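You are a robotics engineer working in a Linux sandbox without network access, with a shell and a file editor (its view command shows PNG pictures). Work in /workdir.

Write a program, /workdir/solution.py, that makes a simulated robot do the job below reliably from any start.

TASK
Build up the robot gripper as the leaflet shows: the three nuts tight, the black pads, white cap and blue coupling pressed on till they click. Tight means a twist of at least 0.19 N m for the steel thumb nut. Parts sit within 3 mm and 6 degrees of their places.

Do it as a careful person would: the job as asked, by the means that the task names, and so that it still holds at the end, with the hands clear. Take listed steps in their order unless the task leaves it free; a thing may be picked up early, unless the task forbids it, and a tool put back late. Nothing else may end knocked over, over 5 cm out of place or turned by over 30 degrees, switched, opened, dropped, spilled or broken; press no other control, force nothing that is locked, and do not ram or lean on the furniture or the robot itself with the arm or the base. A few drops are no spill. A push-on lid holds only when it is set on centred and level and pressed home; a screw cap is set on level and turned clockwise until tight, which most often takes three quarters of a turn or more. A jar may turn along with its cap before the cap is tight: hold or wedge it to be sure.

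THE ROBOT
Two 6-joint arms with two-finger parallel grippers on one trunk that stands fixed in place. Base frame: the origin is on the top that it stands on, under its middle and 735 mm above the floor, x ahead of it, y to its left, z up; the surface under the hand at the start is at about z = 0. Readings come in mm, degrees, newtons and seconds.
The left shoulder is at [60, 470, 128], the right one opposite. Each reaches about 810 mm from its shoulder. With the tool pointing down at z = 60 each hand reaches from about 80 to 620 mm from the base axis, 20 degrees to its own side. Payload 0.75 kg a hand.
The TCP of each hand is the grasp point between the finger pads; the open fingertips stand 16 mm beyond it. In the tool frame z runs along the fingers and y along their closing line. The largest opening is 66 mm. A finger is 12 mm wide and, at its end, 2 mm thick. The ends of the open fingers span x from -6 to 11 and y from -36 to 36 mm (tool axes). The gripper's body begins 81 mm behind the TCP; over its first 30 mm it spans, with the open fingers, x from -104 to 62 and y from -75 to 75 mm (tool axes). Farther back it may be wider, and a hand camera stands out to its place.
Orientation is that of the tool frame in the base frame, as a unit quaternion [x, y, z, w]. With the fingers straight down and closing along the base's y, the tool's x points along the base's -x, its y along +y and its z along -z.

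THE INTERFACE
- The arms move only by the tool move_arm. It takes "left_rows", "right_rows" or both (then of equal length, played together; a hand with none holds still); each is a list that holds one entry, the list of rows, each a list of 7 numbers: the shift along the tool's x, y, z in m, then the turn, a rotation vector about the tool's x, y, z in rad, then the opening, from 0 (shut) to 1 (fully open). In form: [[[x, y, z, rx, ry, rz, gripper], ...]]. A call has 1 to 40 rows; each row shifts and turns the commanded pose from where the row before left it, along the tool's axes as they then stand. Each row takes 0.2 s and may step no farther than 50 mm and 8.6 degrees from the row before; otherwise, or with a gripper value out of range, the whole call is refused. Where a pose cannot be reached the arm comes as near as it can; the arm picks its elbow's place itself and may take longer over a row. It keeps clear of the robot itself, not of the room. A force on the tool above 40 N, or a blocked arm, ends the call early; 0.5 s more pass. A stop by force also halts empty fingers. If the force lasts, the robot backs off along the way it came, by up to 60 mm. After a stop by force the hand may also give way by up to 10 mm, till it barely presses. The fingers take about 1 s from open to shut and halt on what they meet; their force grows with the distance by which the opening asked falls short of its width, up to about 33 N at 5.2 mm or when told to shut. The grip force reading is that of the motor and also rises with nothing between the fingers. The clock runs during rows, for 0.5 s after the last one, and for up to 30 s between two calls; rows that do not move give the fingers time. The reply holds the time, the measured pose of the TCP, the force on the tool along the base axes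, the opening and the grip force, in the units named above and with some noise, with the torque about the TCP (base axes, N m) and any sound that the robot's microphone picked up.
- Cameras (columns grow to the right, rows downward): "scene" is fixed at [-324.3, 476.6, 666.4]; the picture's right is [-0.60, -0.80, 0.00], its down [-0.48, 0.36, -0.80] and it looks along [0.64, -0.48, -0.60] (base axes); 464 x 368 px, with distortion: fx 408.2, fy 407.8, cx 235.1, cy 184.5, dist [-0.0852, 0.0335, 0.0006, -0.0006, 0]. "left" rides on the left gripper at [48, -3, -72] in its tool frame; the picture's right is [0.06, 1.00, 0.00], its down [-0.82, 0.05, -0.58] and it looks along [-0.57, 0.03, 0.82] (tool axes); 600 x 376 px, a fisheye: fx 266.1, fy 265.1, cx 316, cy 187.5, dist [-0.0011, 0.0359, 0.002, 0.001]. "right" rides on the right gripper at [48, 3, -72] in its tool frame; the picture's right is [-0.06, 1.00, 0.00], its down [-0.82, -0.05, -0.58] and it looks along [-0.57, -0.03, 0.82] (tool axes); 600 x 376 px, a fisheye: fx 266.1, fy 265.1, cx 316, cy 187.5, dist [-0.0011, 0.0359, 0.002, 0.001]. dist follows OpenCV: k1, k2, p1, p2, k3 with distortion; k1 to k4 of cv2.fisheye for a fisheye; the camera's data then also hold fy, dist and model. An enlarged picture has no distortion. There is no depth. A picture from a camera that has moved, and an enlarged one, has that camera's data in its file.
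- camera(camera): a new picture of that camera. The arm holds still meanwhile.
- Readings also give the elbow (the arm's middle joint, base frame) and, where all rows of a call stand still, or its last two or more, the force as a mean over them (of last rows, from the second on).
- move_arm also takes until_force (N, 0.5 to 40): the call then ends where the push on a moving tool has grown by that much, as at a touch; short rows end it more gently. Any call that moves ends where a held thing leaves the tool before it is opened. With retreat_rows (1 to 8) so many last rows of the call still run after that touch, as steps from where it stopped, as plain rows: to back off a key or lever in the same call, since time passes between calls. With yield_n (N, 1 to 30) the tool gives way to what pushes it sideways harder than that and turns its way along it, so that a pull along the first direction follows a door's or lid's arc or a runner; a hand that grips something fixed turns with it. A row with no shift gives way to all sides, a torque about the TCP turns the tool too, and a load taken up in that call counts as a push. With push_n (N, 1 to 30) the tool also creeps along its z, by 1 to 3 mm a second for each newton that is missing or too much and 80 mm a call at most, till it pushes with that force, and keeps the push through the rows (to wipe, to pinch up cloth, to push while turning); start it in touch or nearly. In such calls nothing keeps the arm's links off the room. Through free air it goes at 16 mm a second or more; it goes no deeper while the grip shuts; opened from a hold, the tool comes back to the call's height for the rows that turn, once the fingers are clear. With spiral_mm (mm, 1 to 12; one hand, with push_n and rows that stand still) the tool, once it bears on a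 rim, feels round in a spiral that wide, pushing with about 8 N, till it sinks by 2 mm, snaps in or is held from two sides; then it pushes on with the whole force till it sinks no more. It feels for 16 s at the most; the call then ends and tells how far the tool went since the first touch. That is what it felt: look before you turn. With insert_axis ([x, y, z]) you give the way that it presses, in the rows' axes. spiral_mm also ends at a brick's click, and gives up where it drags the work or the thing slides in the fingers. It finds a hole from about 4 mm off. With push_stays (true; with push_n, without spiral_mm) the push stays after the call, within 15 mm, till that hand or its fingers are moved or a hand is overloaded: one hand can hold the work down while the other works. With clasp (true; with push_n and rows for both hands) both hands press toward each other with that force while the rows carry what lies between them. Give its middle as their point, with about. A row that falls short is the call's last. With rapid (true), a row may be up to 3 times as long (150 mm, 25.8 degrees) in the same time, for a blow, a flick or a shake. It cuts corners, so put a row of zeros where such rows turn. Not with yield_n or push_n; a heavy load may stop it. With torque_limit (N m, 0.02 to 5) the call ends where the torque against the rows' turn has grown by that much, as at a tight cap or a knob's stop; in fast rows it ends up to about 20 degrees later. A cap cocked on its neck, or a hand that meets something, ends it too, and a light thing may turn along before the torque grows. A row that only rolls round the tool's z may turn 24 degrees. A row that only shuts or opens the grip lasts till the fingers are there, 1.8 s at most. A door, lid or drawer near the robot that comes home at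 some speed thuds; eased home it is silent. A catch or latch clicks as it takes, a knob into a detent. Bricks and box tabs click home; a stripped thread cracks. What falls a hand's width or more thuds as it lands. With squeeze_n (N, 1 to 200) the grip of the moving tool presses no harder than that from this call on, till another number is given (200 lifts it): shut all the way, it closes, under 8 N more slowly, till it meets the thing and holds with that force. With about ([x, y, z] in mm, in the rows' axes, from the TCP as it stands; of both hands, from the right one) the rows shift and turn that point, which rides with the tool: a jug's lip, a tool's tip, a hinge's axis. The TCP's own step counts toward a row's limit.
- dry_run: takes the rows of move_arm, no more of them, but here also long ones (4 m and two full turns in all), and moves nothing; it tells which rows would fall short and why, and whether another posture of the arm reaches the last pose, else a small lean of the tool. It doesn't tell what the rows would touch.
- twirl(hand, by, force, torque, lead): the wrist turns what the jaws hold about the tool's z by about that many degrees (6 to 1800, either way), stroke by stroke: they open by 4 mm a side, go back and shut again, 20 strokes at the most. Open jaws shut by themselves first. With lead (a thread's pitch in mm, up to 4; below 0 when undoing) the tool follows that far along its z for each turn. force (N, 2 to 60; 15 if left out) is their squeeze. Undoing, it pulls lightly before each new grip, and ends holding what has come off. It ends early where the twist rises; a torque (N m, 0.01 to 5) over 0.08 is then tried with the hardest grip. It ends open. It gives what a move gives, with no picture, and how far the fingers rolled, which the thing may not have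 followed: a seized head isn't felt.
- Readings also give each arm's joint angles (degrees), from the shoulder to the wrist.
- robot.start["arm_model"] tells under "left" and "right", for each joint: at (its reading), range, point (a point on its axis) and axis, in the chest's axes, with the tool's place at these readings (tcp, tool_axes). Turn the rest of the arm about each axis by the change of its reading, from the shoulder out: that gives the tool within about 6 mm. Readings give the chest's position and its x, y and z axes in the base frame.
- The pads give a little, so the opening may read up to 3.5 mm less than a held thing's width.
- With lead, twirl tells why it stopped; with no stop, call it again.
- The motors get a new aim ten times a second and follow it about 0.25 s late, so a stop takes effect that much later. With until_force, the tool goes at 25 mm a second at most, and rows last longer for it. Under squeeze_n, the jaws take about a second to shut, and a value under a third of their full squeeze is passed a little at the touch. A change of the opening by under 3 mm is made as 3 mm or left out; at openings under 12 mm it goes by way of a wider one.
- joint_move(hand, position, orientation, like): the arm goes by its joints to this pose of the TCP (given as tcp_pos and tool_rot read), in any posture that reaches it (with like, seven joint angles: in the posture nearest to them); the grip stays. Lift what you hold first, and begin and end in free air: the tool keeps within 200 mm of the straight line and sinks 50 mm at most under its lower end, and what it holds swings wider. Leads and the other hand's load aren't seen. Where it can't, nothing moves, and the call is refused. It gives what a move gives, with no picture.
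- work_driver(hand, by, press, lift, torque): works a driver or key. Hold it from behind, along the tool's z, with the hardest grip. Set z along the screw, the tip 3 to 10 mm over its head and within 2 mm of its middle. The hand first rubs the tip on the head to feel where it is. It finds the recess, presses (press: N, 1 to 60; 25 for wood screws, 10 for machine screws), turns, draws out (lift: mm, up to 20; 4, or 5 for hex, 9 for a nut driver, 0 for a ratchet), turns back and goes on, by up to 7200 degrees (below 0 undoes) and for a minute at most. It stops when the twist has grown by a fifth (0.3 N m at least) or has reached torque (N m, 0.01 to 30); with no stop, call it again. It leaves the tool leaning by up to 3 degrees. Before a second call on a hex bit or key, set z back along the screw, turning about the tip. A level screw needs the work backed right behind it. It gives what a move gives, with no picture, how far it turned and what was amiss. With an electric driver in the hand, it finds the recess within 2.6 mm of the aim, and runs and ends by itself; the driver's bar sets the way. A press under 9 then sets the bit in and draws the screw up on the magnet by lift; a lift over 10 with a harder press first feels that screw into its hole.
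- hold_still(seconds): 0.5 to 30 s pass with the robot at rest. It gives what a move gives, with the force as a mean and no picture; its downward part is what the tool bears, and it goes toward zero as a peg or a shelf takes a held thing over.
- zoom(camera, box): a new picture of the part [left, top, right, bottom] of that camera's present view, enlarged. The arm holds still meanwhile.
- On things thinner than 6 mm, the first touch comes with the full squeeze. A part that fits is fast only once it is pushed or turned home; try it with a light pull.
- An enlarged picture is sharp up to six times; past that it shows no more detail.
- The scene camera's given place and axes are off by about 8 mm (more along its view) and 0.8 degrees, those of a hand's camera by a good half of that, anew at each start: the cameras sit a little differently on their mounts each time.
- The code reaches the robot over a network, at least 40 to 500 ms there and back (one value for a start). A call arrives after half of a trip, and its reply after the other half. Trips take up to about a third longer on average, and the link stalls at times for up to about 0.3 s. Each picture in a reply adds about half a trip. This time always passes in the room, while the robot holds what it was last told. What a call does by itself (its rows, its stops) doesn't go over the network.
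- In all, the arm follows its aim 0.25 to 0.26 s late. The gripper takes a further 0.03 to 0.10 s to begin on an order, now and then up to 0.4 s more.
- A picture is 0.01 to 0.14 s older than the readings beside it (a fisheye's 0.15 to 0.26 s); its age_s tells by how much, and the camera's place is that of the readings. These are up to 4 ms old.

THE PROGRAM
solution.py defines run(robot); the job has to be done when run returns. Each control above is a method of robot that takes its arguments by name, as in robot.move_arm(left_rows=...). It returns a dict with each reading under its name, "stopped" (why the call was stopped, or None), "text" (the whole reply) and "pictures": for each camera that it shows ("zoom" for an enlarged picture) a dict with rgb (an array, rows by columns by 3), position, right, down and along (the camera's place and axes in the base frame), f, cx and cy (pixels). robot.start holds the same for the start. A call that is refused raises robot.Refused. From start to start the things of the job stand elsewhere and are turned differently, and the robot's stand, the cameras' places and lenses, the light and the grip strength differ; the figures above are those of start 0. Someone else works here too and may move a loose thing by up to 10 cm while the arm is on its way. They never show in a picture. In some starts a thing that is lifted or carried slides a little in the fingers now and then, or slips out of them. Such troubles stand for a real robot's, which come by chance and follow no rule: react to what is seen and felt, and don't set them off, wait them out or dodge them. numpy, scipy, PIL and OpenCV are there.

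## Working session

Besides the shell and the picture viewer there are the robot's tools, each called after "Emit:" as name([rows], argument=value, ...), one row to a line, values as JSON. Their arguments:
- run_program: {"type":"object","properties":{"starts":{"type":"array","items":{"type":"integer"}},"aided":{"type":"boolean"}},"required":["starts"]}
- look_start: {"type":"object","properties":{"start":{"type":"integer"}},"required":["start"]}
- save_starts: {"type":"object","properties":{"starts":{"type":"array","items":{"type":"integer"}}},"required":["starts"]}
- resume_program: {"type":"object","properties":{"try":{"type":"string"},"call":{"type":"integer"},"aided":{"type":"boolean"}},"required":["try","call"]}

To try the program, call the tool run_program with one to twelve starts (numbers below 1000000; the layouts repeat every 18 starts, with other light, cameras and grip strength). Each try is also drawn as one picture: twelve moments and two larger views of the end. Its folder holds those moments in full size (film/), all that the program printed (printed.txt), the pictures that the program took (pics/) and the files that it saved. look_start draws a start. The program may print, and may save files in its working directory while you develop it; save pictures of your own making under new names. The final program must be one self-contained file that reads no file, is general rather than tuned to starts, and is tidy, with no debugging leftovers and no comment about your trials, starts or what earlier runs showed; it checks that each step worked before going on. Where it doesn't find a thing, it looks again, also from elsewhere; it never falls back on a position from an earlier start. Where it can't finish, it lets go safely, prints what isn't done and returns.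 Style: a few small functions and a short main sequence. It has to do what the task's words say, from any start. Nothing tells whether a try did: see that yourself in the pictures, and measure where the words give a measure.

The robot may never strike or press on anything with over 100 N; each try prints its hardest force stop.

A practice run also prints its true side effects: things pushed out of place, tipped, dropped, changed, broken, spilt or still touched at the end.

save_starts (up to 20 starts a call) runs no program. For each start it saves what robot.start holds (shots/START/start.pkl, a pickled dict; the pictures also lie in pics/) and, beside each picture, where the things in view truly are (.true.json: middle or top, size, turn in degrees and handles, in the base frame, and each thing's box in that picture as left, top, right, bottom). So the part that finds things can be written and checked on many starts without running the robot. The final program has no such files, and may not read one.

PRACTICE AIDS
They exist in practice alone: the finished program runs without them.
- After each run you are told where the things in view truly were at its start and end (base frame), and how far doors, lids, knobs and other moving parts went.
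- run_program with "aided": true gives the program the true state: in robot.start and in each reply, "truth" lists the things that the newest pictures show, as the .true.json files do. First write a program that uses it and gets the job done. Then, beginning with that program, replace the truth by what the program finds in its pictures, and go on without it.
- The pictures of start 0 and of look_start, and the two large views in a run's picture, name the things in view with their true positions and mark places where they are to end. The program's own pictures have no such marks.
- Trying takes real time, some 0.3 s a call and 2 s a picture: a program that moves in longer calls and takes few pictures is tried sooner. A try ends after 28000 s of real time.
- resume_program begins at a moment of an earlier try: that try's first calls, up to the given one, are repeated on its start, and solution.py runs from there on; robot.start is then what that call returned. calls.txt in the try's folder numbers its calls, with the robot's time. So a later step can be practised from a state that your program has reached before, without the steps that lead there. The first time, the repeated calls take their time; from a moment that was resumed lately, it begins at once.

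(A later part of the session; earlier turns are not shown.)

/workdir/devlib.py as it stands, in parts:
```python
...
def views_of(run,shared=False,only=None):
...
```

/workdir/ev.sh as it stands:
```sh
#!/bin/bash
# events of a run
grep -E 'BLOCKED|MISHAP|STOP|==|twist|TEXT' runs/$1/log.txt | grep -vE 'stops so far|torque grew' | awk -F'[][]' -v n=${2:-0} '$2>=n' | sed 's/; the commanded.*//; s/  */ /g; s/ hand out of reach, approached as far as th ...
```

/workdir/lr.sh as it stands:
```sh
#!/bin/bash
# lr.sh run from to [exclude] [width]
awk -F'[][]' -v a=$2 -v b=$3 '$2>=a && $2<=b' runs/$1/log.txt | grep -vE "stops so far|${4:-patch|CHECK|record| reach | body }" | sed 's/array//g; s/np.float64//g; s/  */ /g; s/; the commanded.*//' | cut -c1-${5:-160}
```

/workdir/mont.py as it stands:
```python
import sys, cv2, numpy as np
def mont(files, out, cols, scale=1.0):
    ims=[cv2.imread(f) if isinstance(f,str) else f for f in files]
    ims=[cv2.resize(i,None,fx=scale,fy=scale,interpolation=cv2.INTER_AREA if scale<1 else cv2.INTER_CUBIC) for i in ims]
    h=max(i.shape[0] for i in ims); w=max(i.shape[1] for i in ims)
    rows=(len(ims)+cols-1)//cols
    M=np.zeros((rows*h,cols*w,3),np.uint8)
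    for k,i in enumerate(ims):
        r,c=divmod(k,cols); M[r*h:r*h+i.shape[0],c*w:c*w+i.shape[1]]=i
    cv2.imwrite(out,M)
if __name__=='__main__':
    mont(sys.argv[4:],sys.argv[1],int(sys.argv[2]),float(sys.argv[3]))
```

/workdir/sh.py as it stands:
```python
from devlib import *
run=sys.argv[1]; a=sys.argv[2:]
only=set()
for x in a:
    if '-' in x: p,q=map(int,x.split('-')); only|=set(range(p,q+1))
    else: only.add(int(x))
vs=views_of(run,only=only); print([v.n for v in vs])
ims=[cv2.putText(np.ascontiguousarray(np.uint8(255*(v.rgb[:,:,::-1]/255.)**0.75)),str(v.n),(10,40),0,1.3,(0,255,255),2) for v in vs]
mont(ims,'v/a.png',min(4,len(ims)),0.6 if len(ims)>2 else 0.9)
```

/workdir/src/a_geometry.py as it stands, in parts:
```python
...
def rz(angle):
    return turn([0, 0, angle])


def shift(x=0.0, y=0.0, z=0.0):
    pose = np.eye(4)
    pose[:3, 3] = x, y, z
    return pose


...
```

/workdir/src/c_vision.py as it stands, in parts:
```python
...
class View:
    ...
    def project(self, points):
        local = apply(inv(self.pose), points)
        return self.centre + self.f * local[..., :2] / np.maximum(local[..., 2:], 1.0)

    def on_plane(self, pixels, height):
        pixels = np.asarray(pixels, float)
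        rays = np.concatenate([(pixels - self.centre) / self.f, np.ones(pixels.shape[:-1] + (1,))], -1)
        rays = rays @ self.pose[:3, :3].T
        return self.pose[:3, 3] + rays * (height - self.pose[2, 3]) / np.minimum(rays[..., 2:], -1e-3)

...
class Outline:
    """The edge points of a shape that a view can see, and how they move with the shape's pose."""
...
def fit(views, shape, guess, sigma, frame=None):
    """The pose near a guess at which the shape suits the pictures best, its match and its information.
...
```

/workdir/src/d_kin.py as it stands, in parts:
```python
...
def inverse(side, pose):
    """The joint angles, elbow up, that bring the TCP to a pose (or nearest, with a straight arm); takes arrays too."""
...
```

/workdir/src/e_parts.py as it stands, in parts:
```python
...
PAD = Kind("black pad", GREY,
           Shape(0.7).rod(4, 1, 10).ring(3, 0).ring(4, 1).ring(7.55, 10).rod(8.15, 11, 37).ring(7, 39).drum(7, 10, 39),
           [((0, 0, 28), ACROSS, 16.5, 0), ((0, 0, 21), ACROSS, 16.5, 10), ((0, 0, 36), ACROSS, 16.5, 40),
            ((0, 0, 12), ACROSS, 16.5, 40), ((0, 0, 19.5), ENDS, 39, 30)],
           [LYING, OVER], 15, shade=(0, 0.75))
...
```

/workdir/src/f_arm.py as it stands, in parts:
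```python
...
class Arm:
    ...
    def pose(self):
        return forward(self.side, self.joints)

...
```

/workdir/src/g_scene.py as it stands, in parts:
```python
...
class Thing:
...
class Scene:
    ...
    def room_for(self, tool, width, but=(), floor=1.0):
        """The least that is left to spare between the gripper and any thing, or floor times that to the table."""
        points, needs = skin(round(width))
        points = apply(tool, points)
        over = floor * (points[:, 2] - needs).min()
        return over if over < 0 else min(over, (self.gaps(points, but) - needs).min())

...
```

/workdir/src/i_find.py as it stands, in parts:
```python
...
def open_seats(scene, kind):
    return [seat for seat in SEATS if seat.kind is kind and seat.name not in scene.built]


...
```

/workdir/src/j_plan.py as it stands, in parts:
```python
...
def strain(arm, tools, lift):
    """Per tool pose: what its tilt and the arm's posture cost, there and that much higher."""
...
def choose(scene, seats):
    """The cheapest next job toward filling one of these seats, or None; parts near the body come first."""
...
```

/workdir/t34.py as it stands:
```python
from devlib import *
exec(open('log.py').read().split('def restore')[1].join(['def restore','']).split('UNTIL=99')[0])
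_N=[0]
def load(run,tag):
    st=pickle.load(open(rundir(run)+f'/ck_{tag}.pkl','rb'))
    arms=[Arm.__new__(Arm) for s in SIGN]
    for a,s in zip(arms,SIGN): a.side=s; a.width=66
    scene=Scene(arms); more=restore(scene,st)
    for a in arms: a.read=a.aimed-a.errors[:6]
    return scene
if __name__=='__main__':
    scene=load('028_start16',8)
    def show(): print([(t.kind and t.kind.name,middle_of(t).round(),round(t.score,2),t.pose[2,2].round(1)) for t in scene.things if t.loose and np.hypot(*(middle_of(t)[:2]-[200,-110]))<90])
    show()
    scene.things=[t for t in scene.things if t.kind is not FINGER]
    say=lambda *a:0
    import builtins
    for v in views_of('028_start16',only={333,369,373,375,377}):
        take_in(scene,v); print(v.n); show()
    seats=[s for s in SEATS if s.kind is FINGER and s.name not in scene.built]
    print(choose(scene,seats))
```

```bash
cd /workdir; ./ev.sh 031_start39 400 | head -70
```

```text
[486] twist [0. 0. 0.06 0.18 0.19 0.23 0.21 0.28 0.23 0.33 0.31] 1.8 24.3
[490] == thumb nut thumb nut 3 right 0 [ 336.03 -225.51 7.36]
[591] twist [0. 0. 0.04 0.13 0.12 0.18 0.13 0.21 0.15 0.24 0.25 0.24 0.26 0.28 0.36] 2.6 24.3
[595] == thumb nut thumb nut 2 right 3 [ 445.91 -210.06 7.6 ]
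[693] twist [0. 0. 0.11 0.2 0.16 0.14 0.24 0.25 0.23 0.35 0.32] 2.1 24.4
[697] == spring spring right 6 [ 292.48 -361.92 12.23]
[732] == yellow star yellow star right 14 [ 402.35 -105.58 3.48]
[760] == blue coupling None right 149 [ 149.39 -242.37 8.15]
[778] == blue coupling blue coupling right 73 [ 90. -240. 8.]
[806] TEXT heard: snap
[810] == white cap white cap right 12 [ 320.94 -113.81 6.9 ]
[834] TEXT heard: snap
[838] == black pad black pad 1 right 78 [ 449.07 -362.94 7.92]
[875] TEXT heard: snap
[879] == black pad black pad 2 right 86 [ 177.4 -355.3 8.24]
[884] MISHAP the part does not show under the fingers
[892] == black pad None right 157 [ 477.82 -310.09 7.84]
[910] == black pad black pad 2 right 74 [ 90. -240. 8.15]
[946] TEXT heard: snap
```

```bash
cd /workdir; ./lr.sh 031_start38 526 720 'CHECK|reach|patch' | head -110
```

```text
[527] seen 0.84 [ 358.26 -167.94 7.21] right cost 0 g0 w26 take 0 tilt 0 open 12 put 0 tilt 0 open 12
[530] closer 0.65 [ 0.26 -0.55 3.89 -0.02 0.12 -0. ] z -4.2 up [ 0. -0. 1.]
[533] shut 24.4 of 26 33.1 off [1.31 0.08 1.13]
[535] held [(([-0.03, -0.09, 0.01, -0.07, 0.45, 0.01]), 0.6), (([-0.21, -0.06, -0.03, -0.3 , -0.58, 0.01]), 0.64)]
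[538] held [(([ 0.35, 0.16, 0.54, -0.08, -0.86, -0.02]), 0.63), (([ 0.04, 0.01, 1.69, 0.1 , 0.02, -0. ]), 0.65)]
[539] body [-0.36 -0.27 -0.97 -0.04 -0.08 -0.12] 0.86
[539] off [ 1.8 -2.2 11.53 0.11 -1.25 -0.03]
[544] held [(([-0.06, -0.02, 0.18, -0.03, -0.01, 0. ]), 0.64), (([-0.33, -0.15, 1.22, 0.1 , 0.93, 0.03]), 0.65)]
[545] body [ 0.07 -0.16 -1.12 -0.1 -0.1 -0.02] 0.86
[545] off [-0.28 -0.38 2.15 0.03 -0.02 0.13]
[546] lower 13.0 [-0. -0.56 14.25 -0.03 -0.13] [1.6, 7.4, 7.9] False
[547] lower 9.0 [ 0.21 -0.85 14.24 -0.2 -0.45] [3.2, 6.9, 13.2] False
[547] BLOCKED
[549] held [(([-0.07, -0.05, 0.16, 0.02, -0.02, 0.01]), 0.65), (([-0.29, -0.15, 1.07, 0.18, 0.94, 0.03]), 0.65)]
[550] body [ 0.11 0.05 -0.75 -0.04 -0.1 -0.01] 0.86
[550] off [-1.45 -0.31 7.07 0.1 0.18 0.28]
[552] held [(([ 0.74, 0.24, 0.5 , 0. , -1.05, -0.03]), 0.5), (([-0.23, -0.09, 3.67, 0.12, 0.93, 0.02]), 0.67)]
[553] body [ 0.14 -0.04 -0.98 -0.09 -0.11 0.01] 0.86
[553] off [-0.31 0.01 -0.52 -0.22 0.92 0.08]
[554] lower 13.0 [ 0.34 -0.16 13.65 0.18 0.79] [1.8, 7.4, 8.3] False
[555] lower 9.0 [ 0.61 -0.61 13.64 -0. 0.46] [2.2, 6.5, 12.9] False
[556] lower 5.0 [0.45 0.65 4.94 0.3 0.79] [0.7, 3.3, 1.9] False
[562] body [-0.41 0.3 -0.53 0.05 -0.04 0.01] 0.83
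[562] inspect [ 0.96 -0.07 -1.94 -0.17 0.76 -0. ] 0.69 0.72 28
[562] regrip [1.53 0.91 3.99]
[571] body [ 0.15 -0.26 -0.51 0.09 -0.11 -0.01] 0.76
[571] inspect [ 0.24 0.01 -2.52 -0.17 0.23 0. ] 0.76 0.73 29
[571] regrip [-0.36 -1.28 -5. ]
[579] body [ 0.19 -0.37 -0.45 0.08 -0.17 -0.04] 0.74
[579] inspect [ 0.21 -0. -2.18 0.04 0.31 -0. ] 0.73 0.73 29
[579] regrip [ 0.11 -0.22 -2.12]
[587] body [-0.39 0.43 -0.65 0.06 -0.1 -0.05] 0.74
[587] inspect [ 0.23 -0.03 -1.83 -0.01 0.14 0. ] 0.72 0.73 29
[587] regrip [ 1.05 -1.78 -1.93]
[595] body [ 0.43 -0.13 -0.66 0.23 -0.16 0.06] 0.75
[595] inspect [ 0.33 -0.05 -1.27 -0.1 0.31 0. ] 0.71 0.71 29
[595] regrip [-0.32 -0.47 -3.58]
[603] body [-0.39 0.44 -0.5 0.1 -0.15 -0.04] 0.74
[603] inspect [ 0.45 0.19 -2.8 -0.53 0.22 0. ] 0.78 0.73 29
[603] regrip [ 0.72 -0.96 -2.92]
[611] body [ 0.46 -0.15 -0.55 0.08 -0.18 0.03] 0.73
[611] inspect [ 0.59 -0.02 -1.78 -0.06 0.32 -0. ] 0.74 0.72 29
[611] regrip [ 0.2 -0.5 -2.24]
[620] body [-0.69 0.07 -0.61 0.21 -0.15 -0.01] 0.74
[620] inspect [ 0.47 0.17 -2.41 -0.24 0.21 0. ] 0.75 0.73 29
[620] regrip [ 1.07 -1.03 -3.51]
[629] body [ 0.18 -0.12 -0.49 0.12 -0.1 0.06] 0.76
[629] inspect [ 0.65 0.11 -2.54 -0.06 0.22 0. ] 0.77 0.73 29
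[629] regrip [-0.16 -0.51 -3.53]
[640] body [ 0.01 -0.04 -0.35 0.1 -0.09 -0.06] 0.74
[640] inspect [ 0.77 -0.03 -2.62 0.02 0.3 0. ] 0.75 0.74 29
[640] regrip [-0.24 -0.83 -4.79]
[649] body [ 0.57 -0.07 -0.6 0.19 -0.18 0.01] 0.76
[649] inspect [ 0.49 0.27 -2.03 -0.16 0.21 0. ] 0.76 0.73 29
[649] regrip [-0.66 -0.81 -3.06]
[658] body [-0.48 0.2 -0.51 0.12 -0.15 -0.08] 0.75
[658] inspect [ 0.19 -0.16 -2.82 -0.01 0.15 0. ] 0.73 0.74 28
[658] regrip [ 0.01 -0.28 -1.2 ]
[665] body [-0.04 -0.41 -0.58 0.1 -0.15 0.08] 0.74
[665] inspect [ 0.54 0.12 -1.97 -0.07 0.35 -0. ] 0.75 0.72 29
[665] regrip [ 0.86 -1.23 -4.79]
[674] body [-0. 0.29 -0.61 0.05 -0.17 -0.02] 0.75
[674] inspect [ 0.4 0.07 -1.78 -0.07 0.26 -0. ] 0.74 0.72 29
[674] regrip [ 0.94 -0.83 -2.58]
[683] body [-0.32 0.62 -0.48 0.1 -0.12 0.65] 0.73
[683] inspect [ 0.29 -0.12 -3.02 -0.22 0.08 -0. ] 0.75 0.73 30
[683] regrip [ 1.9 -1.68 -3.1 ]
[691] body [ 0.68 -0.71 -0.45 0.07 -0.14 -0.54] 0.74
[691] inspect [ 0.39 0.2 -2.11 -0.18 0.15 0. ] 0.76 0.73 29
[691] regrip [-1.23 -0.61 -3.71]
[699] body [-0.31 0.25 -0.71 0.07 -0.11 -0.05] 0.75
[699] inspect [ 0.24 -0.03 -1.71 -0.05 0.08 0. ] 0.72 0.72 29
[699] regrip [ 0.75 -2.47 -2.86]
[709] body [-0.04 0.1 -0.6 0.08 -0.17 -0.04] 0.73
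[709] inspect [ 0.83 -0.31 -2.37 0.42 0.7 -0. ] 0.72 0.74 29
[709] regrip [ 0.56 -1.28 -4.04]
[711] MISHAP the nut does not get tight
[714] body [-0. -0.39 -1.15 -0.24 0.27 -0.06] 0.72
[714] inspect [-0.1 -0.3 -0.4 0.31 -0.03 -0. ] 0.62 0.79 22
[716] body [ 0.39 0.17 -0.68 -0.14 -0.05 0.36] 0.73
[716] inspect [ 0.34 0.37 -3.18 0.18 0.05 0. ] 0.76 0.84 17
```

```bash
cd /workdir; ./lr.sh 031_start39 875 892 'CHECK|reach|record'; ./lr.sh 031_start39 946 1400 'CHECK|reach|record' | grep -E 'pad|stray|MISH' | head -50; ls runs/031_start39/ | grep ck_ | tail -8 | tr '\n' ' '
```

```text
[875] TEXT heard: snap
[875] push [ 1.18 -0.54 14.65] 110.2 [0.9, -2.8, 16.8] True
[879] body [ 0.72 0.66 0.6 0.34 0.1 -0.26] 0.75
[879] inspect [-0.21 -0.42 -0.28 -0.09 -0.12 -0. ] 0.82 0.79 53
[879] == black pad black pad 2 right 86 [ 177.4 -355.3 8.24]
[881] patch 881 [ 176. -353.] 602 black pad 0.74 1.0 ((0.87), 0.37, 1.0)
[881] seen 0.86 [ 178.03 -355.25 8.85] right cost 85 g0 w16.5 take 58 tilt 52 open 12 put 28 tilt 38 open 12
[884] closer 0.05 [ 0.87 -0.66 -0.12 -0.28 -0.02 -0.22] z 0.1 up [-0. -0. 1.]
[884] MISHAP the part does not show under the fingers
[892] stray black pad [((0.01), ([ 243., -199., 36.]), ([ 0.06, -0.04, -1. ])), ((0.01), ([ 245., -200., 39.]), ([ 0.09, 0.01, -1. ])), ((0.01), ([ 245., -199.,
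[892] == black pad None right 157 [ 477.82 -310.09 7.84]
[994] patch 967 [46. 7.] 156 black pad 0.16 None ((0.79), 1.19, 0.24)
[998] stray black pad [((0.17), ([315., -25., 81.]), ([-0.99, -0. , -0.15])), ((0.16), ([254., 31., 78.]), ([-0.99, 0.01, 0.15])), ((0.16), ([317., -53., 64.]),
[1002] stray black pad [((0.01), ([ 241., -198., 29.]), ([-0.19, 0.01, -0.98])), ((0.01), ([ 279., -318., 23.]), ([-1., 0., -0.])), ((0.0), ([ 236., -203., 15.]
[1048] patch 1023 [ 18. 358.] 661 black pad 0.09 None ((0.75), 1.02, 0.95)
[1048] patch 1046 [275. 78.] 116 black pad 0.25 None ((0.88), 1.24, 0.58)
[1052] stray black pad [((0.17), ([313., -18., 70.]), ([-1. , -0. , 0.07])), ((0.17), ([254., 30., 81.]), ([-1. , 0.01, 0.09])), ((0.17), ([320., -19., 57.]), (
[1056] stray black pad [(0.0, True, True), ((0.0), ([ 335., -163., 31.]), ([ 0.13, 0.03, -0.99])), ((0.0), ([ 273., -324., 46.]), ([-0.97, -0.13, -0.21]))]
[1106] stray black pad [((0.19), ([320., -16., 80.]), ([-1. , -0. , 0.02])), ((0.19), ([315., -25., 77.]), ([-1. , -0.01, 0.04])), ((0.17), ([254., 32., 79.]), 
[1110] stray black pad [((0.01), ([ 241., -198., 29.]), ([-0.19, 0.01, -0.98])), (0.0, True, True), ((0.0), ([ 340., -154., 14.]), ([-0.93, -0.04, 0.38]))]
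[1156] patch 1129 [45. 7.] 199 black pad 0.21 None ((0.91), 1.22, 0.23)
[1156] patch 1152 [49. 8.] 110 black pad 0.55 None ((0.97), 0.73, 0.41)
[1160] stray black pad [((0.17), ([310., -18., 65.]), ([-1. , -0.01, 0. ])), ((0.16), ([254., 33., 70.]), ([-0.99, 0.01, -0.13])), ((0.16), ([256., 29., 84.]), 
[1164] stray black pad [((0.0), ([ 239., -211., 29.]), ([-1. , 0. , -0.08])), ((0.0), ([ 277., -314., 34.]), ([-1. , 0.01, -0.01])), ((0.0), ([ 277., -331., 35.
[1210] patch 1185 [ 18. 358.] 631 black pad 0.09 None ((0.74), 1.03, 0.95)
[1210] patch 1208 [276. 78.] 106 black pad 0.24 None ((0.89), 1.08, 0.59)
[1214] stray black pad [((0.18), ([318., -19., 57.]), ([-0.97, -0.02, -0.25])), ((0.18), ([320., -15., 74.]), ([-1. , -0. , -0.04])), ((0.16), ([255., 31., 81.]
[1218] stray black pad [(0.0, True, True), ((0.0), ([ 277., -330., 30.]), ([-0.98, 0.01, -0.21])), ((0.0), ([ 335., -157., 22.]), ([-0.99, -0.07, 0.1 ]))]
[1268] stray black pad [((0.22), ([315., -25., 76.]), ([-1. , -0. , 0.05])), ((0.19), ([319., -19., 58.]), ([-0.97, -0.04, -0.25])), ((0.17), ([281., 24., 74.])
[1272] stray black pad [((0.0), ([ 277., -314., 33.]), ([-1. , 0. , 0.04])), (0.0, True, True), ((0.0), ([ 272., -315., 60.]), ([-0.99, -0.02, -0.12]))]
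[1318] patch 1291 [44. 11.] 198 black pad 0.21 None ((0.92), 1.17, 0.24)
[1318] patch 1314 [49. 2.] 165 black pad 0.24 None ((1.0), 0.85, 0.3)
[1322] stray black pad [((0.18), ([332., -40., 67.]), ([-1. , -0.01, 0.04])), ((0.17), ([281., 23., 76.]), ([-1. , 0.01, -0.06])), ((0.16), ([253., 33., 73.]), 
[1326] stray black pad [(0.0, True, True), ((0.0), ([ 279., -328., 30.]), ([-0.98, 0.05, -0.21])), ((0.0), ([ 275., -323., 43.]), ([-1. , -0.05, 0.06]))]
[1372] patch 1347 [ 18. 358.] 641 black pad 0.09 None ((0.75), 1.02, 0.93)
[1376] stray black pad [((0.26), ([263., -77., 97.]), ([-0.17, 0.44, -0.88])), ((0.24), ([236., -30., 63.]), ([-0.36, -0.09, -0.93])), ((0.22), ([293., 12., 89.
[1380] stray black pad [((0.01), ([ 241., -198., 29.]), ([-0.18, -0.01, -0.98])), ((0.01), ([ 236., -209., 23.]), ([-1. , -0.01, -0.09])), ((0.01), ([ 281., -31
ck_7h.pkl ck_7i.pkl ck_8.pkl ck_8h.pkl ck_8i.pkl ck_9.pkl ck_9h.pkl ck_9i.pkl 
```

```bash
cd /workdir; python3 sh.py 031_start39 881 884 888 890 892 | tail -1; cp v/a.png v/b.png; python3 sh.py 031_start38 527 530 535 552 553 562 571 579 587 709 714 716; ls runs/031_start39/film
```

```text
[881, 884, 888, 890, 892]
[527, 530, 535, 552, 553, 562, 571, 579, 587, 709, 714, 716]
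00_0s.png
01_62s.png
02_156s.png
03_286s.png
04_463s.png
05_717s.png
06_1095s.png
07_1367s.png
08_1698s.png
09_2100s.png
10_2872s.png
11_3237s.png
```

View /workdir/v/a.png

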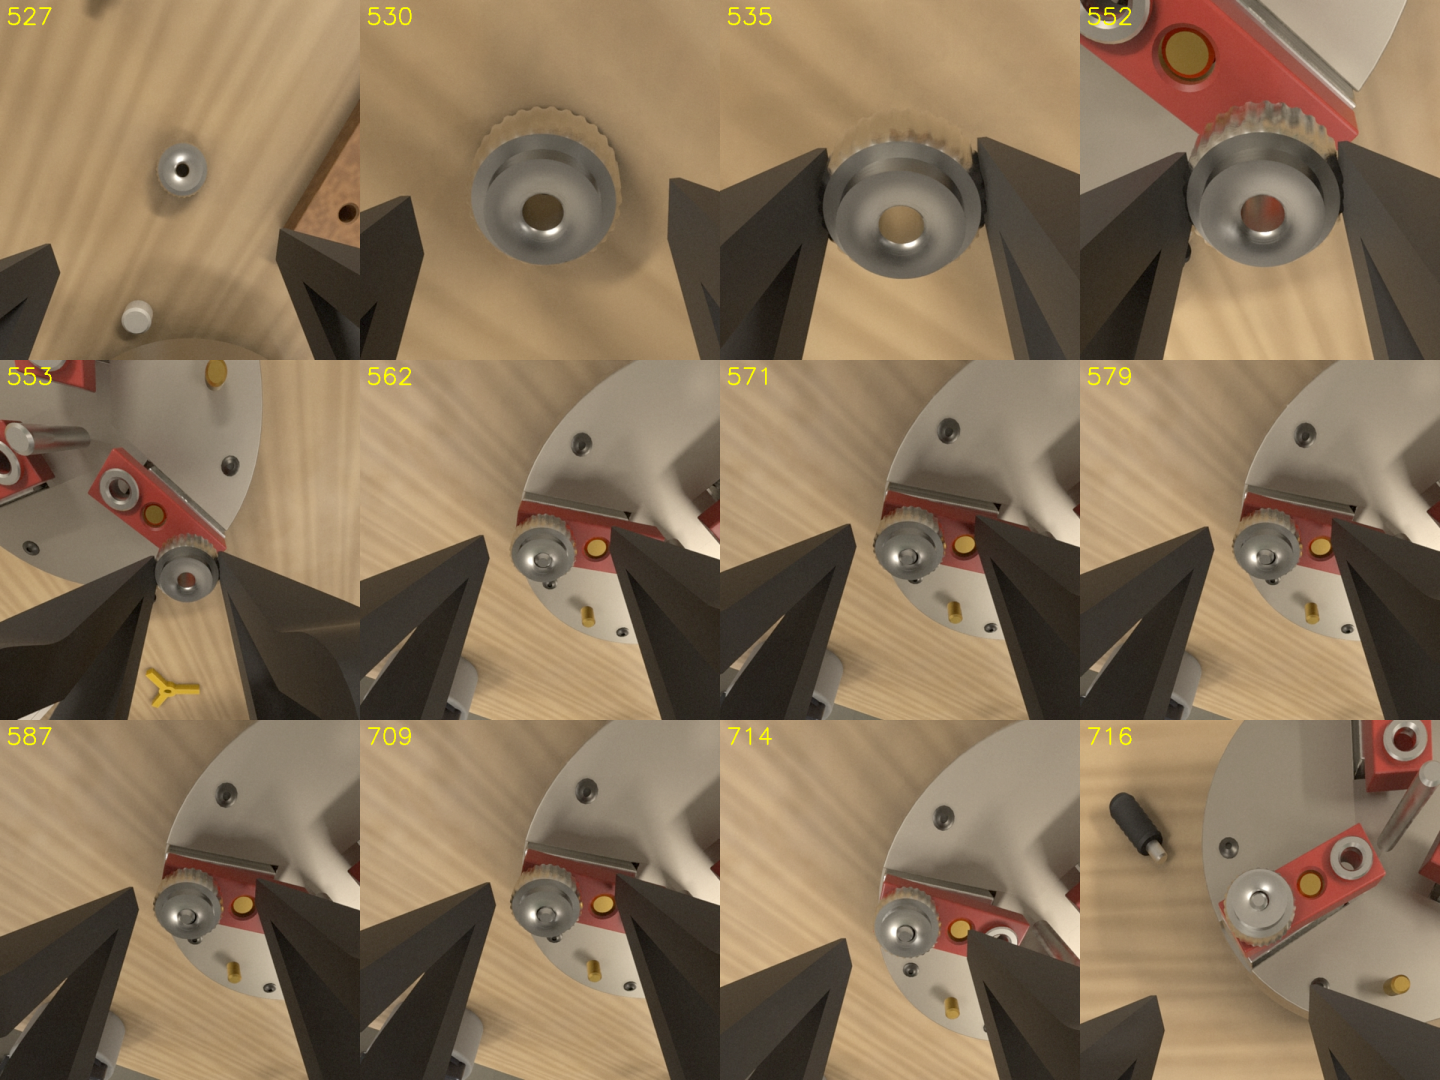

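View /workdir/runs/031_start39/film.png

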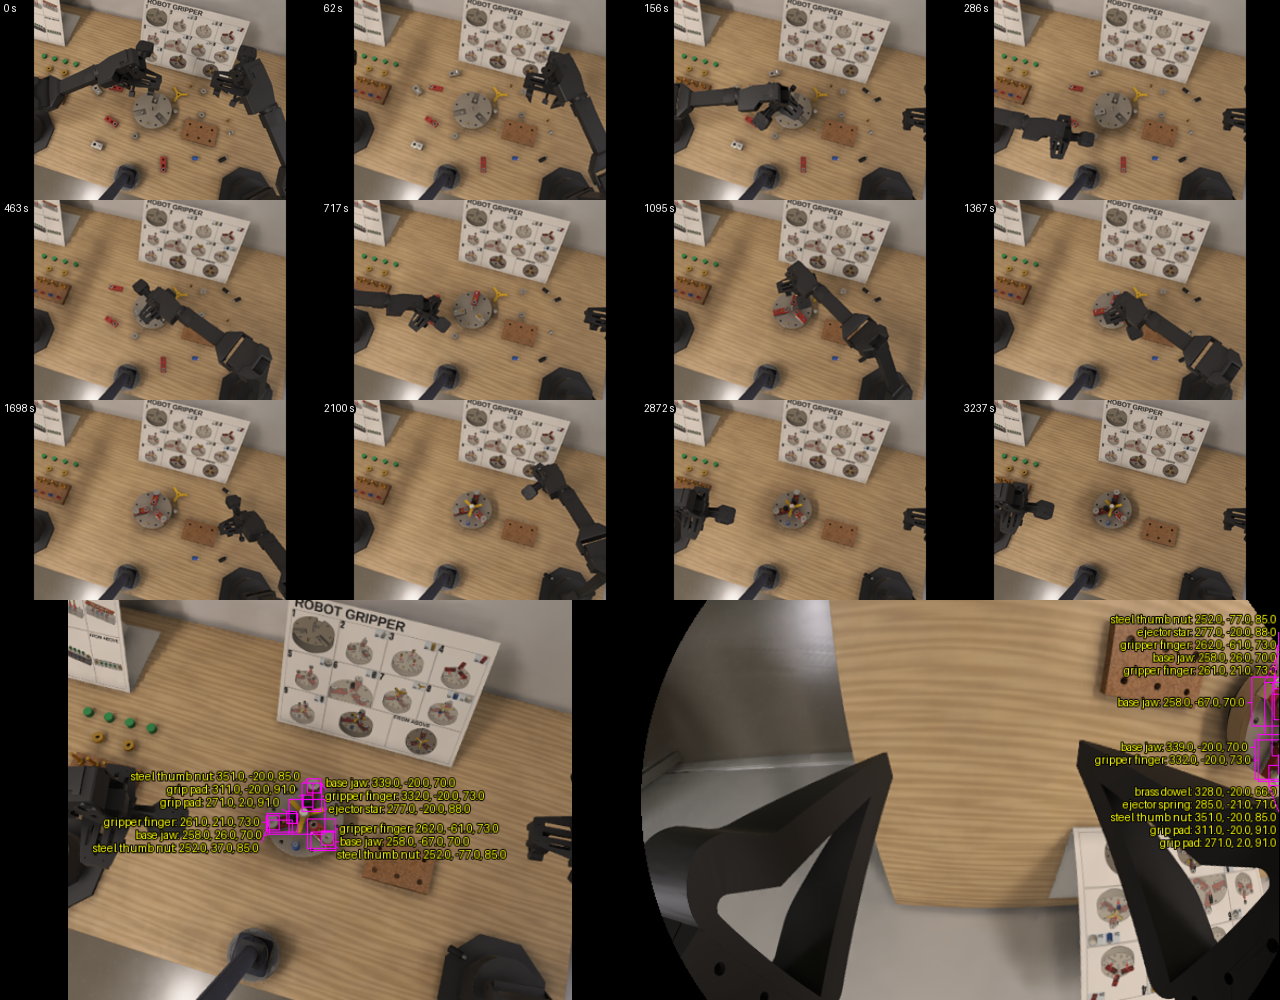

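View /workdir/v/b.png

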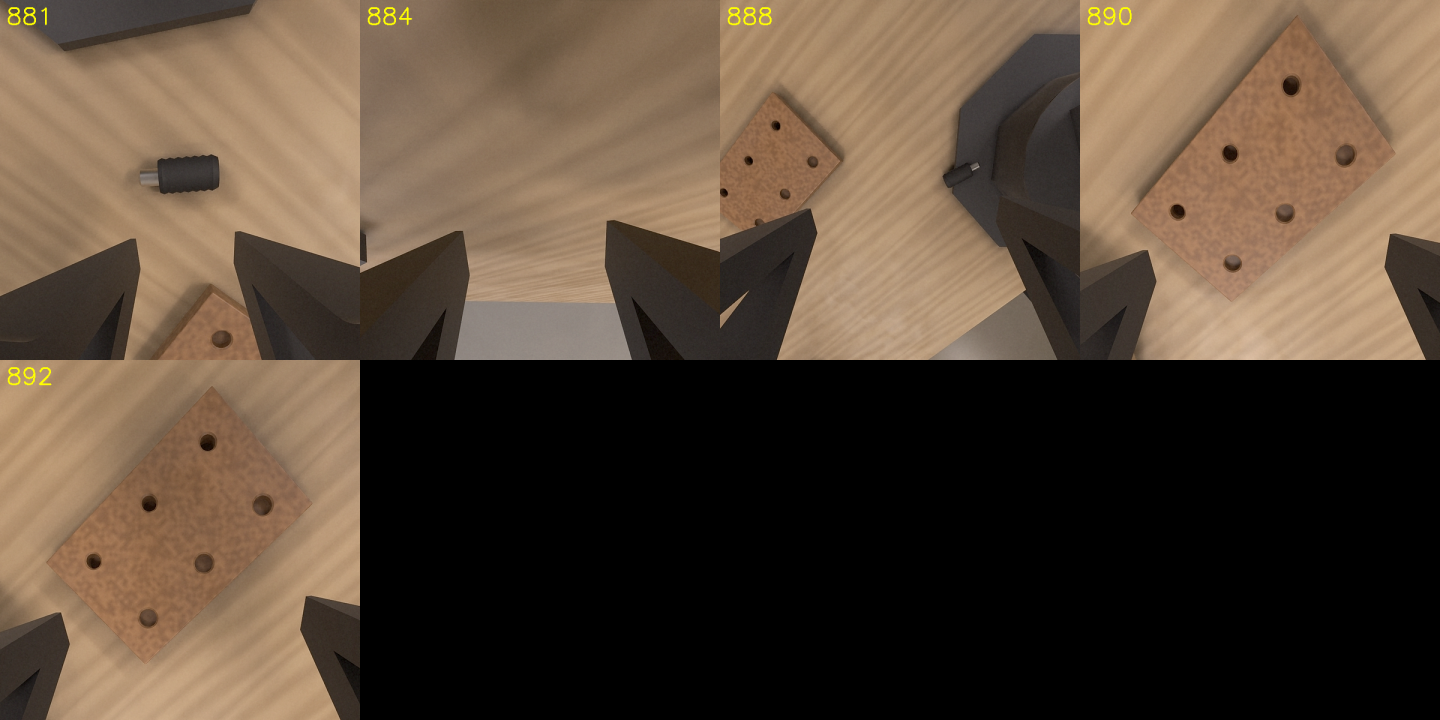

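```bash
cd /workdir; python3 sh.py 031_start39 947-994; python3 - <<'EOF'
from devlib import *
mont([cv2.imread(f'runs/031_start39/film/{f}') for f in ('08_1698s.png','09_2100s.png','10_2872s.png')],'v/c.png',3,1.3)
EOF
```

```text
[950, 953, 955, 957, 959, 961, 963, 965, 967, 969, 971, 973, 975, 977, 980, 982, 984, 986, 988, 990, 992, 994]
```

View /workdir/v/a.png

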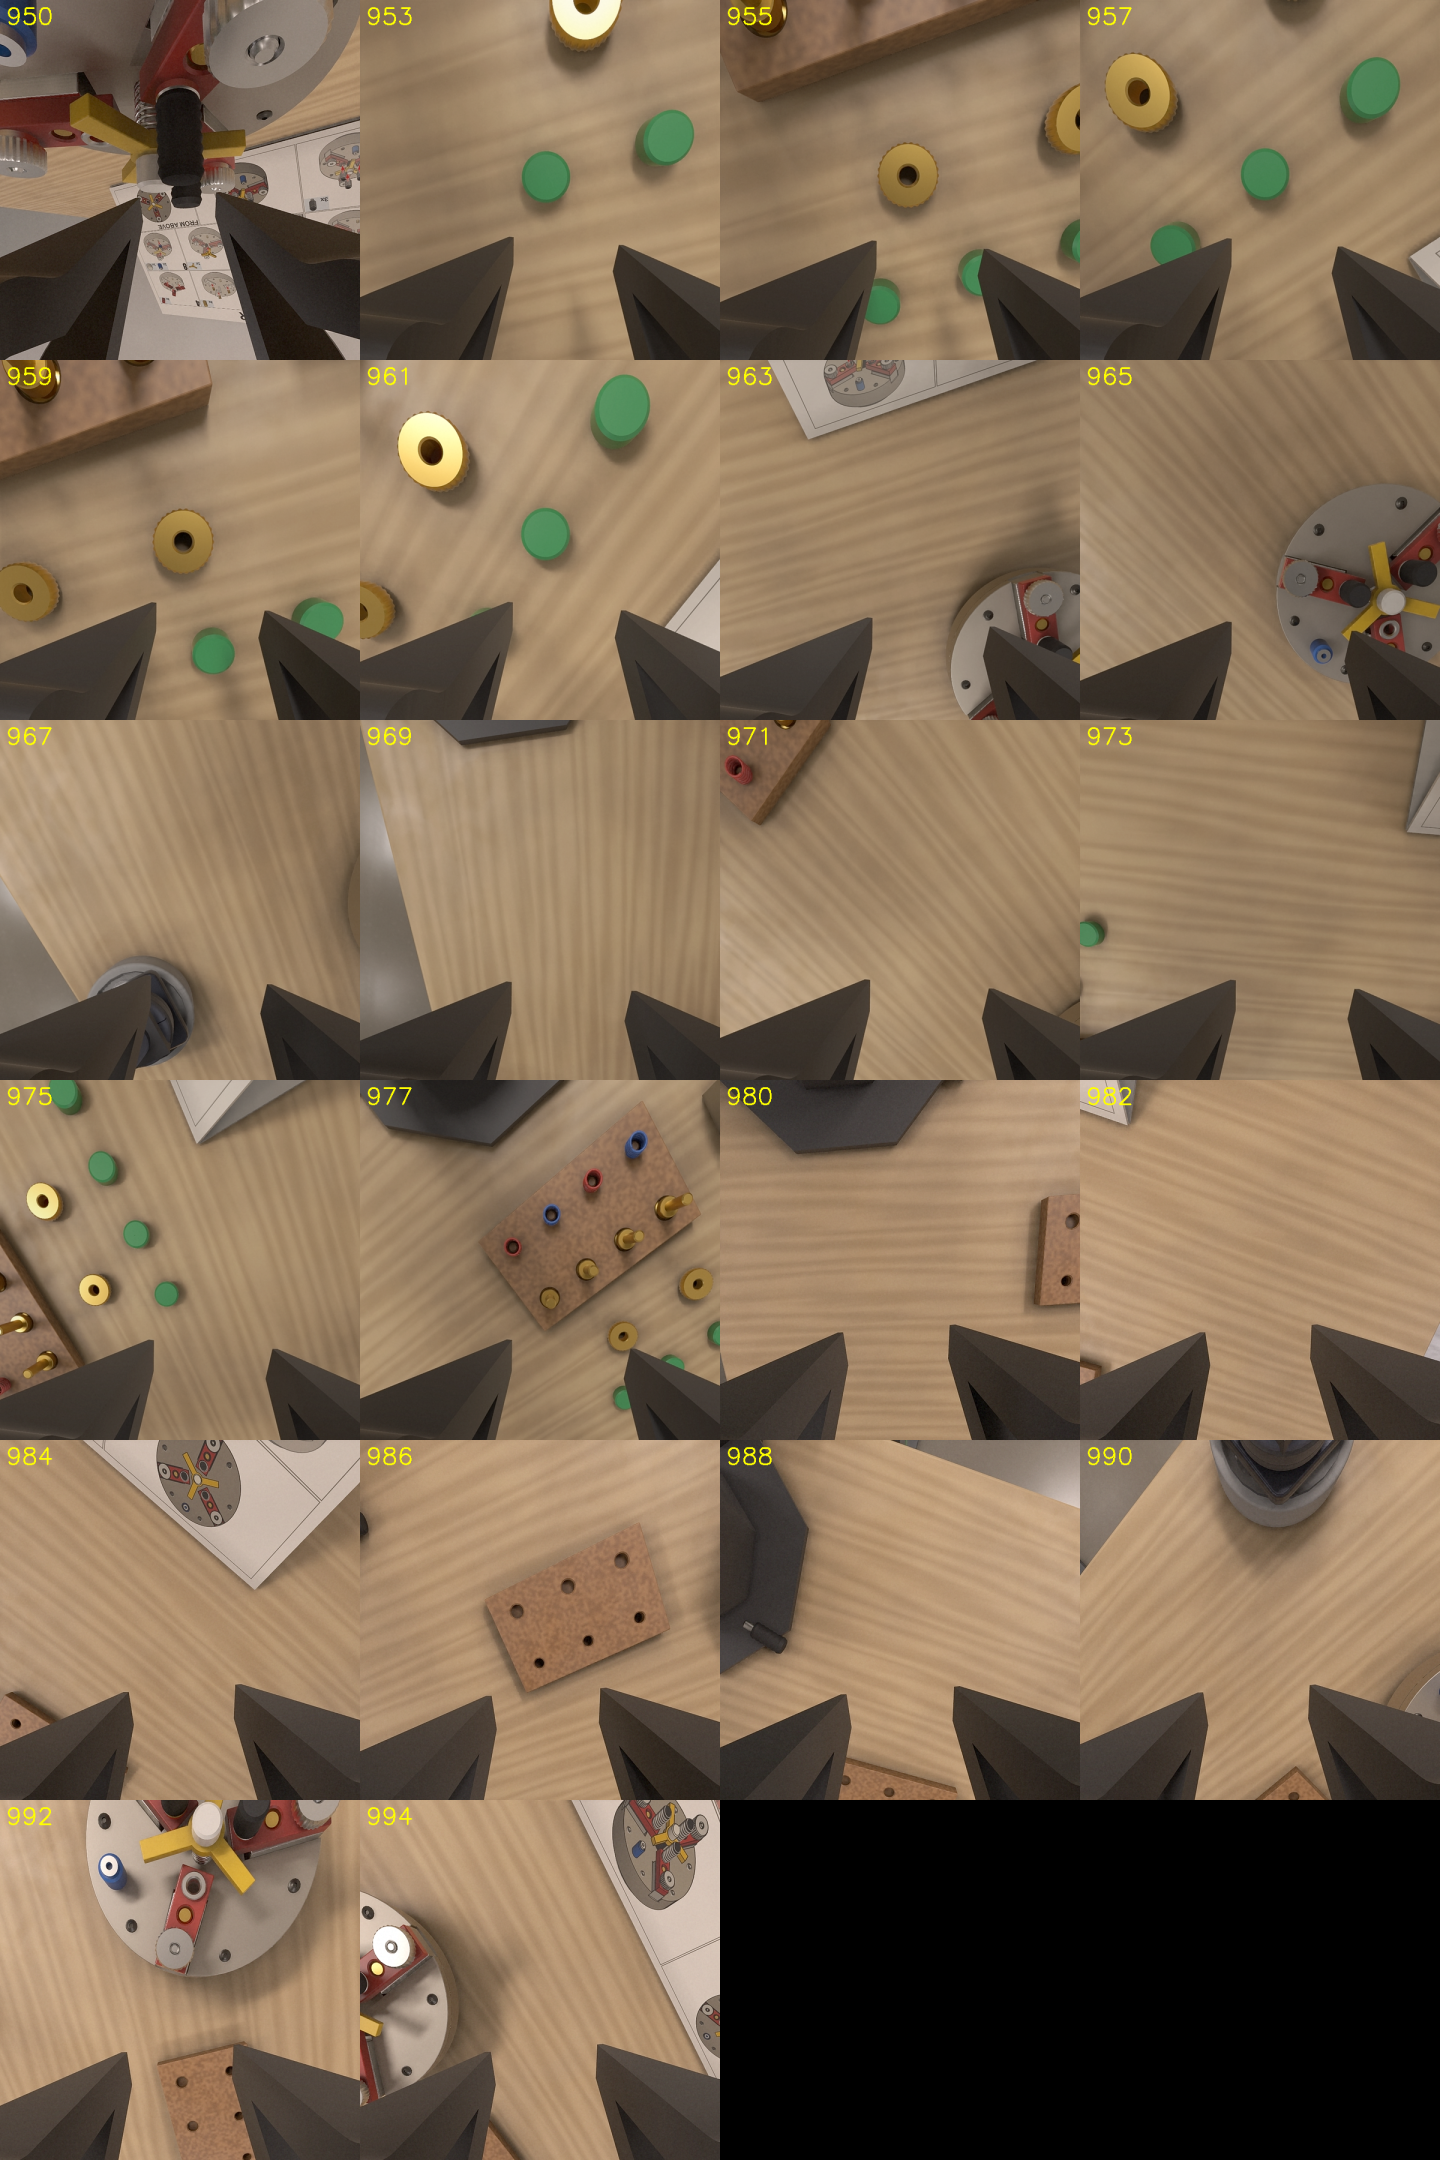

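```bash
cd /workdir; cat > t46.py <<'EOF'
from t34 import *
vs=views_of('031_start39',only={888,988})
p=vs[0].on_plane([960*600/360-1200,175*600/360],15); print(p, vs[0].rgb.shape)
best=max((fit(vs,PAD.shape,shift(*p[:2],z)@rz(y)@PAD.rests[0],[4,4,4,3,3,3]) for y in range(0,360,20) for z in (0,8,16)),key=lambda t:t[1]); print(best[1],(best[0]@PAD.middle)[:3,3],best[0][:3,2])
ims=[]
for v in vs:
    im=np.ascontiguousarray(np.uint8(255*(v.rgb[:,:,::-1]/255.)**0.5))
    for q in Outline(v,PAD.shape,best[0]).pixels: cv2.circle(im,tuple(np.int32(q+0.5).tolist()),0,(0,0,255),-1)
    for r,z,c in ((112,0,(0,255,0)),(78,0,(255,0,0))):
        for q in v.project(np.array([(60+r*np.cos(a),-470+r*np.sin(a),z) for a in np.arange(0,6.3,.03)])): cv2.circle(im,tuple(np.int32(q+0.5).tolist()),1,c,-1)
    ims.append(im)
mont(ims,'v/a.png',2,1.4)
scene=load('031_start39',18); th=Thing(PAD.shape,best[0],PAD,True); scene.things.append(th)
j=choose(scene,open_seats(scene,PAD)); print(j and (j.cost,j.seat))
arm=scene.arms[1]
for g in PAD.grasps:
    tools=th.pose@PAD.alike@g.tool; c=strain(arm,tools,25); k=c.argmin()
    if c[k]<200: print(g.width,g.cost,round(c[k]),tools[k][:3,2].round(2),inverse('right',tools[k]).round(),round(scene.room_for(tools[k],g.width+8,[th],20),1))
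EOF
python3 t46.py | head -40
```

```text
[ 117.37 -387.22   15.  ] (600, 600, 3)
0.7237939834594727 [ 116.32 -390.08    8.83] [0.22 0.98 0.  ]
None
16.5 0 88 [-0.32 -0.81 -0.5 ] [ 64.  20. 135.  -4.  85. 161.] -189.1
16.5 13.5 88 [-0.32 -0.81 -0.5 ] [ 64.  20. 134.  -4.  85. 161.] -174.1
16.5 27 88 [-0.32 -0.81 -0.5 ] [ 64.  20. 134.  -4.  86. 161.] -159.1
16.5 0 75 [-0.33 -0.73 -0.6 ] [ 62.  15. 138.  -3.  81. 159.] -37.1
16.5 13.5 75 [-0.33 -0.73 -0.6 ] [ 62.  15. 137.  -3.  81. 159.] -19.2
16.5 27 75 [-0.33 -0.73 -0.6 ] [ 62.  14. 137.  -3.  82. 159.] -1.3
16.5 0 62 [-0.33 -0.65 -0.69] [ 60.   9. 140.  -2.  77. 158.] -35.7
16.5 13.5 62 [-0.33 -0.65 -0.69] [ 60.   9. 140.  -2.  78. 158.] -15.1
16.5 27 62 [-0.33 -0.65 -0.69] [ 60.   9. 140.  -2.  78. 158.] -10.1
16.5 0 58 [-0.33 -0.55 -0.76] [ 58.   3. 144.  -1.  73. 156.] -32.3
16.5 13.5 57 [-0.33 -0.55 -0.76] [ 58.   3. 143.  -1.  74. 156.] -9.4
16.5 27 57 [-0.33 -0.55 -0.76] [ 58.   3. 143.  -1.  74. 156.] -10.3
16.5 0 56 [-0.33 -0.44 -0.84] [ 54.  -3. 147.   1.  69. 152.] -26.2
16.5 13.5 55 [-0.33 -0.44 -0.84] [ 54.  -3. 147.   1.  70. 152.] -1.1
16.5 27 55 [-0.33 -0.44 -0.84] [ 54.  -4. 147.   1.  70. 152.] -10.6
16.5 13.5 84 [-0.53 -0.15 -0.84] [ 34.  -5. 150.  11.  68. 126.] -40.6
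16.5 27 83 [-0.53 -0.15 -0.84] [ 34.  -6. 149.  11.  68. 126.] -15.5
16.5 0 54 [-0.19 -0.83 -0.52] [ 70.  20. 135.  -7.  83.  -3.] -779.2
16.5 13.5 54 [-0.19 -0.83 -0.52] [ 70.  20. 135.  -7.  84.  -3.] -763.7
16.5 27 54 [-0.19 -0.83 -0.52] [ 70.  20. 135.  -6.  84.  -3.] -748.1
16.5 0 44 [-0.17 -0.77 -0.62] [ 69.  14. 138.  -6.  79.  -4.] -437.9
16.5 13.5 44 [-0.17 -0.77 -0.62] [ 69.  14. 138.  -6.  79.  -4.] -419.3
16.5 27 44 [-0.17 -0.77 -0.62] [ 70.  14. 138.  -6.  80.  -4.] -400.7
16.5 0 36 [-0.15 -0.69 -0.71] [ 69.   8. 141.  -6.  75.  -4.] -89.0
16.5 13.5 35 [-0.15 -0.69 -0.71] [ 69.   8. 141.  -6.  75.  -4.] -67.8
16.5 27 35 [-0.15 -0.69 -0.71] [ 69.   8. 141.  -6.  76.  -5.] -46.5
16.5 0 31 [-0.13 -0.6  -0.79] [ 68.   2. 145.  -6.  71.  -5.] -11.1
16.5 13.5 31 [-0.13 -0.6  -0.79] [ 68.   2. 144.  -6.  71.  -5.] -11.1
16.5 27 30 [-0.13 -0.6  -0.79] [ 68.   2. 144.  -6.  72.  -5.] -11.2
16.5 0 32 [-0.11 -0.49 -0.87] [ 67.  -5. 149.  -6.  66.  -7.] -11.7
16.5 13.5 31 [-0.11 -0.49 -0.87] [ 67.  -6. 148.  -6.  67.  -7.] -10.9
16.5 27 31 [-0.11 -0.49 -0.87] [ 67.  -6. 148.  -5.  67.  -7.] -11.3
16.5 0 81 [-0.53 -0.15 -0.84] [ 36.  -4. 149.  12.  67. -54.] -65.7
16.5 13.5 81 [-0.53 -0.15 -0.84] [ 36.  -4. 149.  12.  67. -54.] -40.6
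16.5 27 80 [-0.53 -0.15 -0.84] [ 35.  -5. 149.  12.  68. -54.] -15.5
16.5 10 88 [-0.32 -0.81 -0.5 ] [ 64.  19. 136.  -4.  84. 161.] -189.6
16.5 23.5 88 [-0.32 -0.81 -0.5 ] [ 64.  19. 136.  -4.  85. 161.] -174.6Traceback (most recent call last):
  File "/workdir/t46.py", line 18, in <module>
    if c[k]<200: print(g.width,g.cost,round(c[k]),tools[k][:3,2].round(2),inverse('right',tools[k]).round(),round(scene.room_for(tools[k],g.width+8,[th],20),1))
                 ~~~~~^^^^^^^^^^^^^^^^^^^^^^^^^^^^^^^^^^^^^^^^^^^^^^^^^^^^^^^^^^^^^^^^^^^^^^^^^^^^^^^^^^^^^^^^^^^^^^^^^^^^^^^^^^^^^^^^^^^^^^^^^^^^^^^^^^^^^^^^^^
BrokenPipeError: [Errno 32] Broken pipe
```

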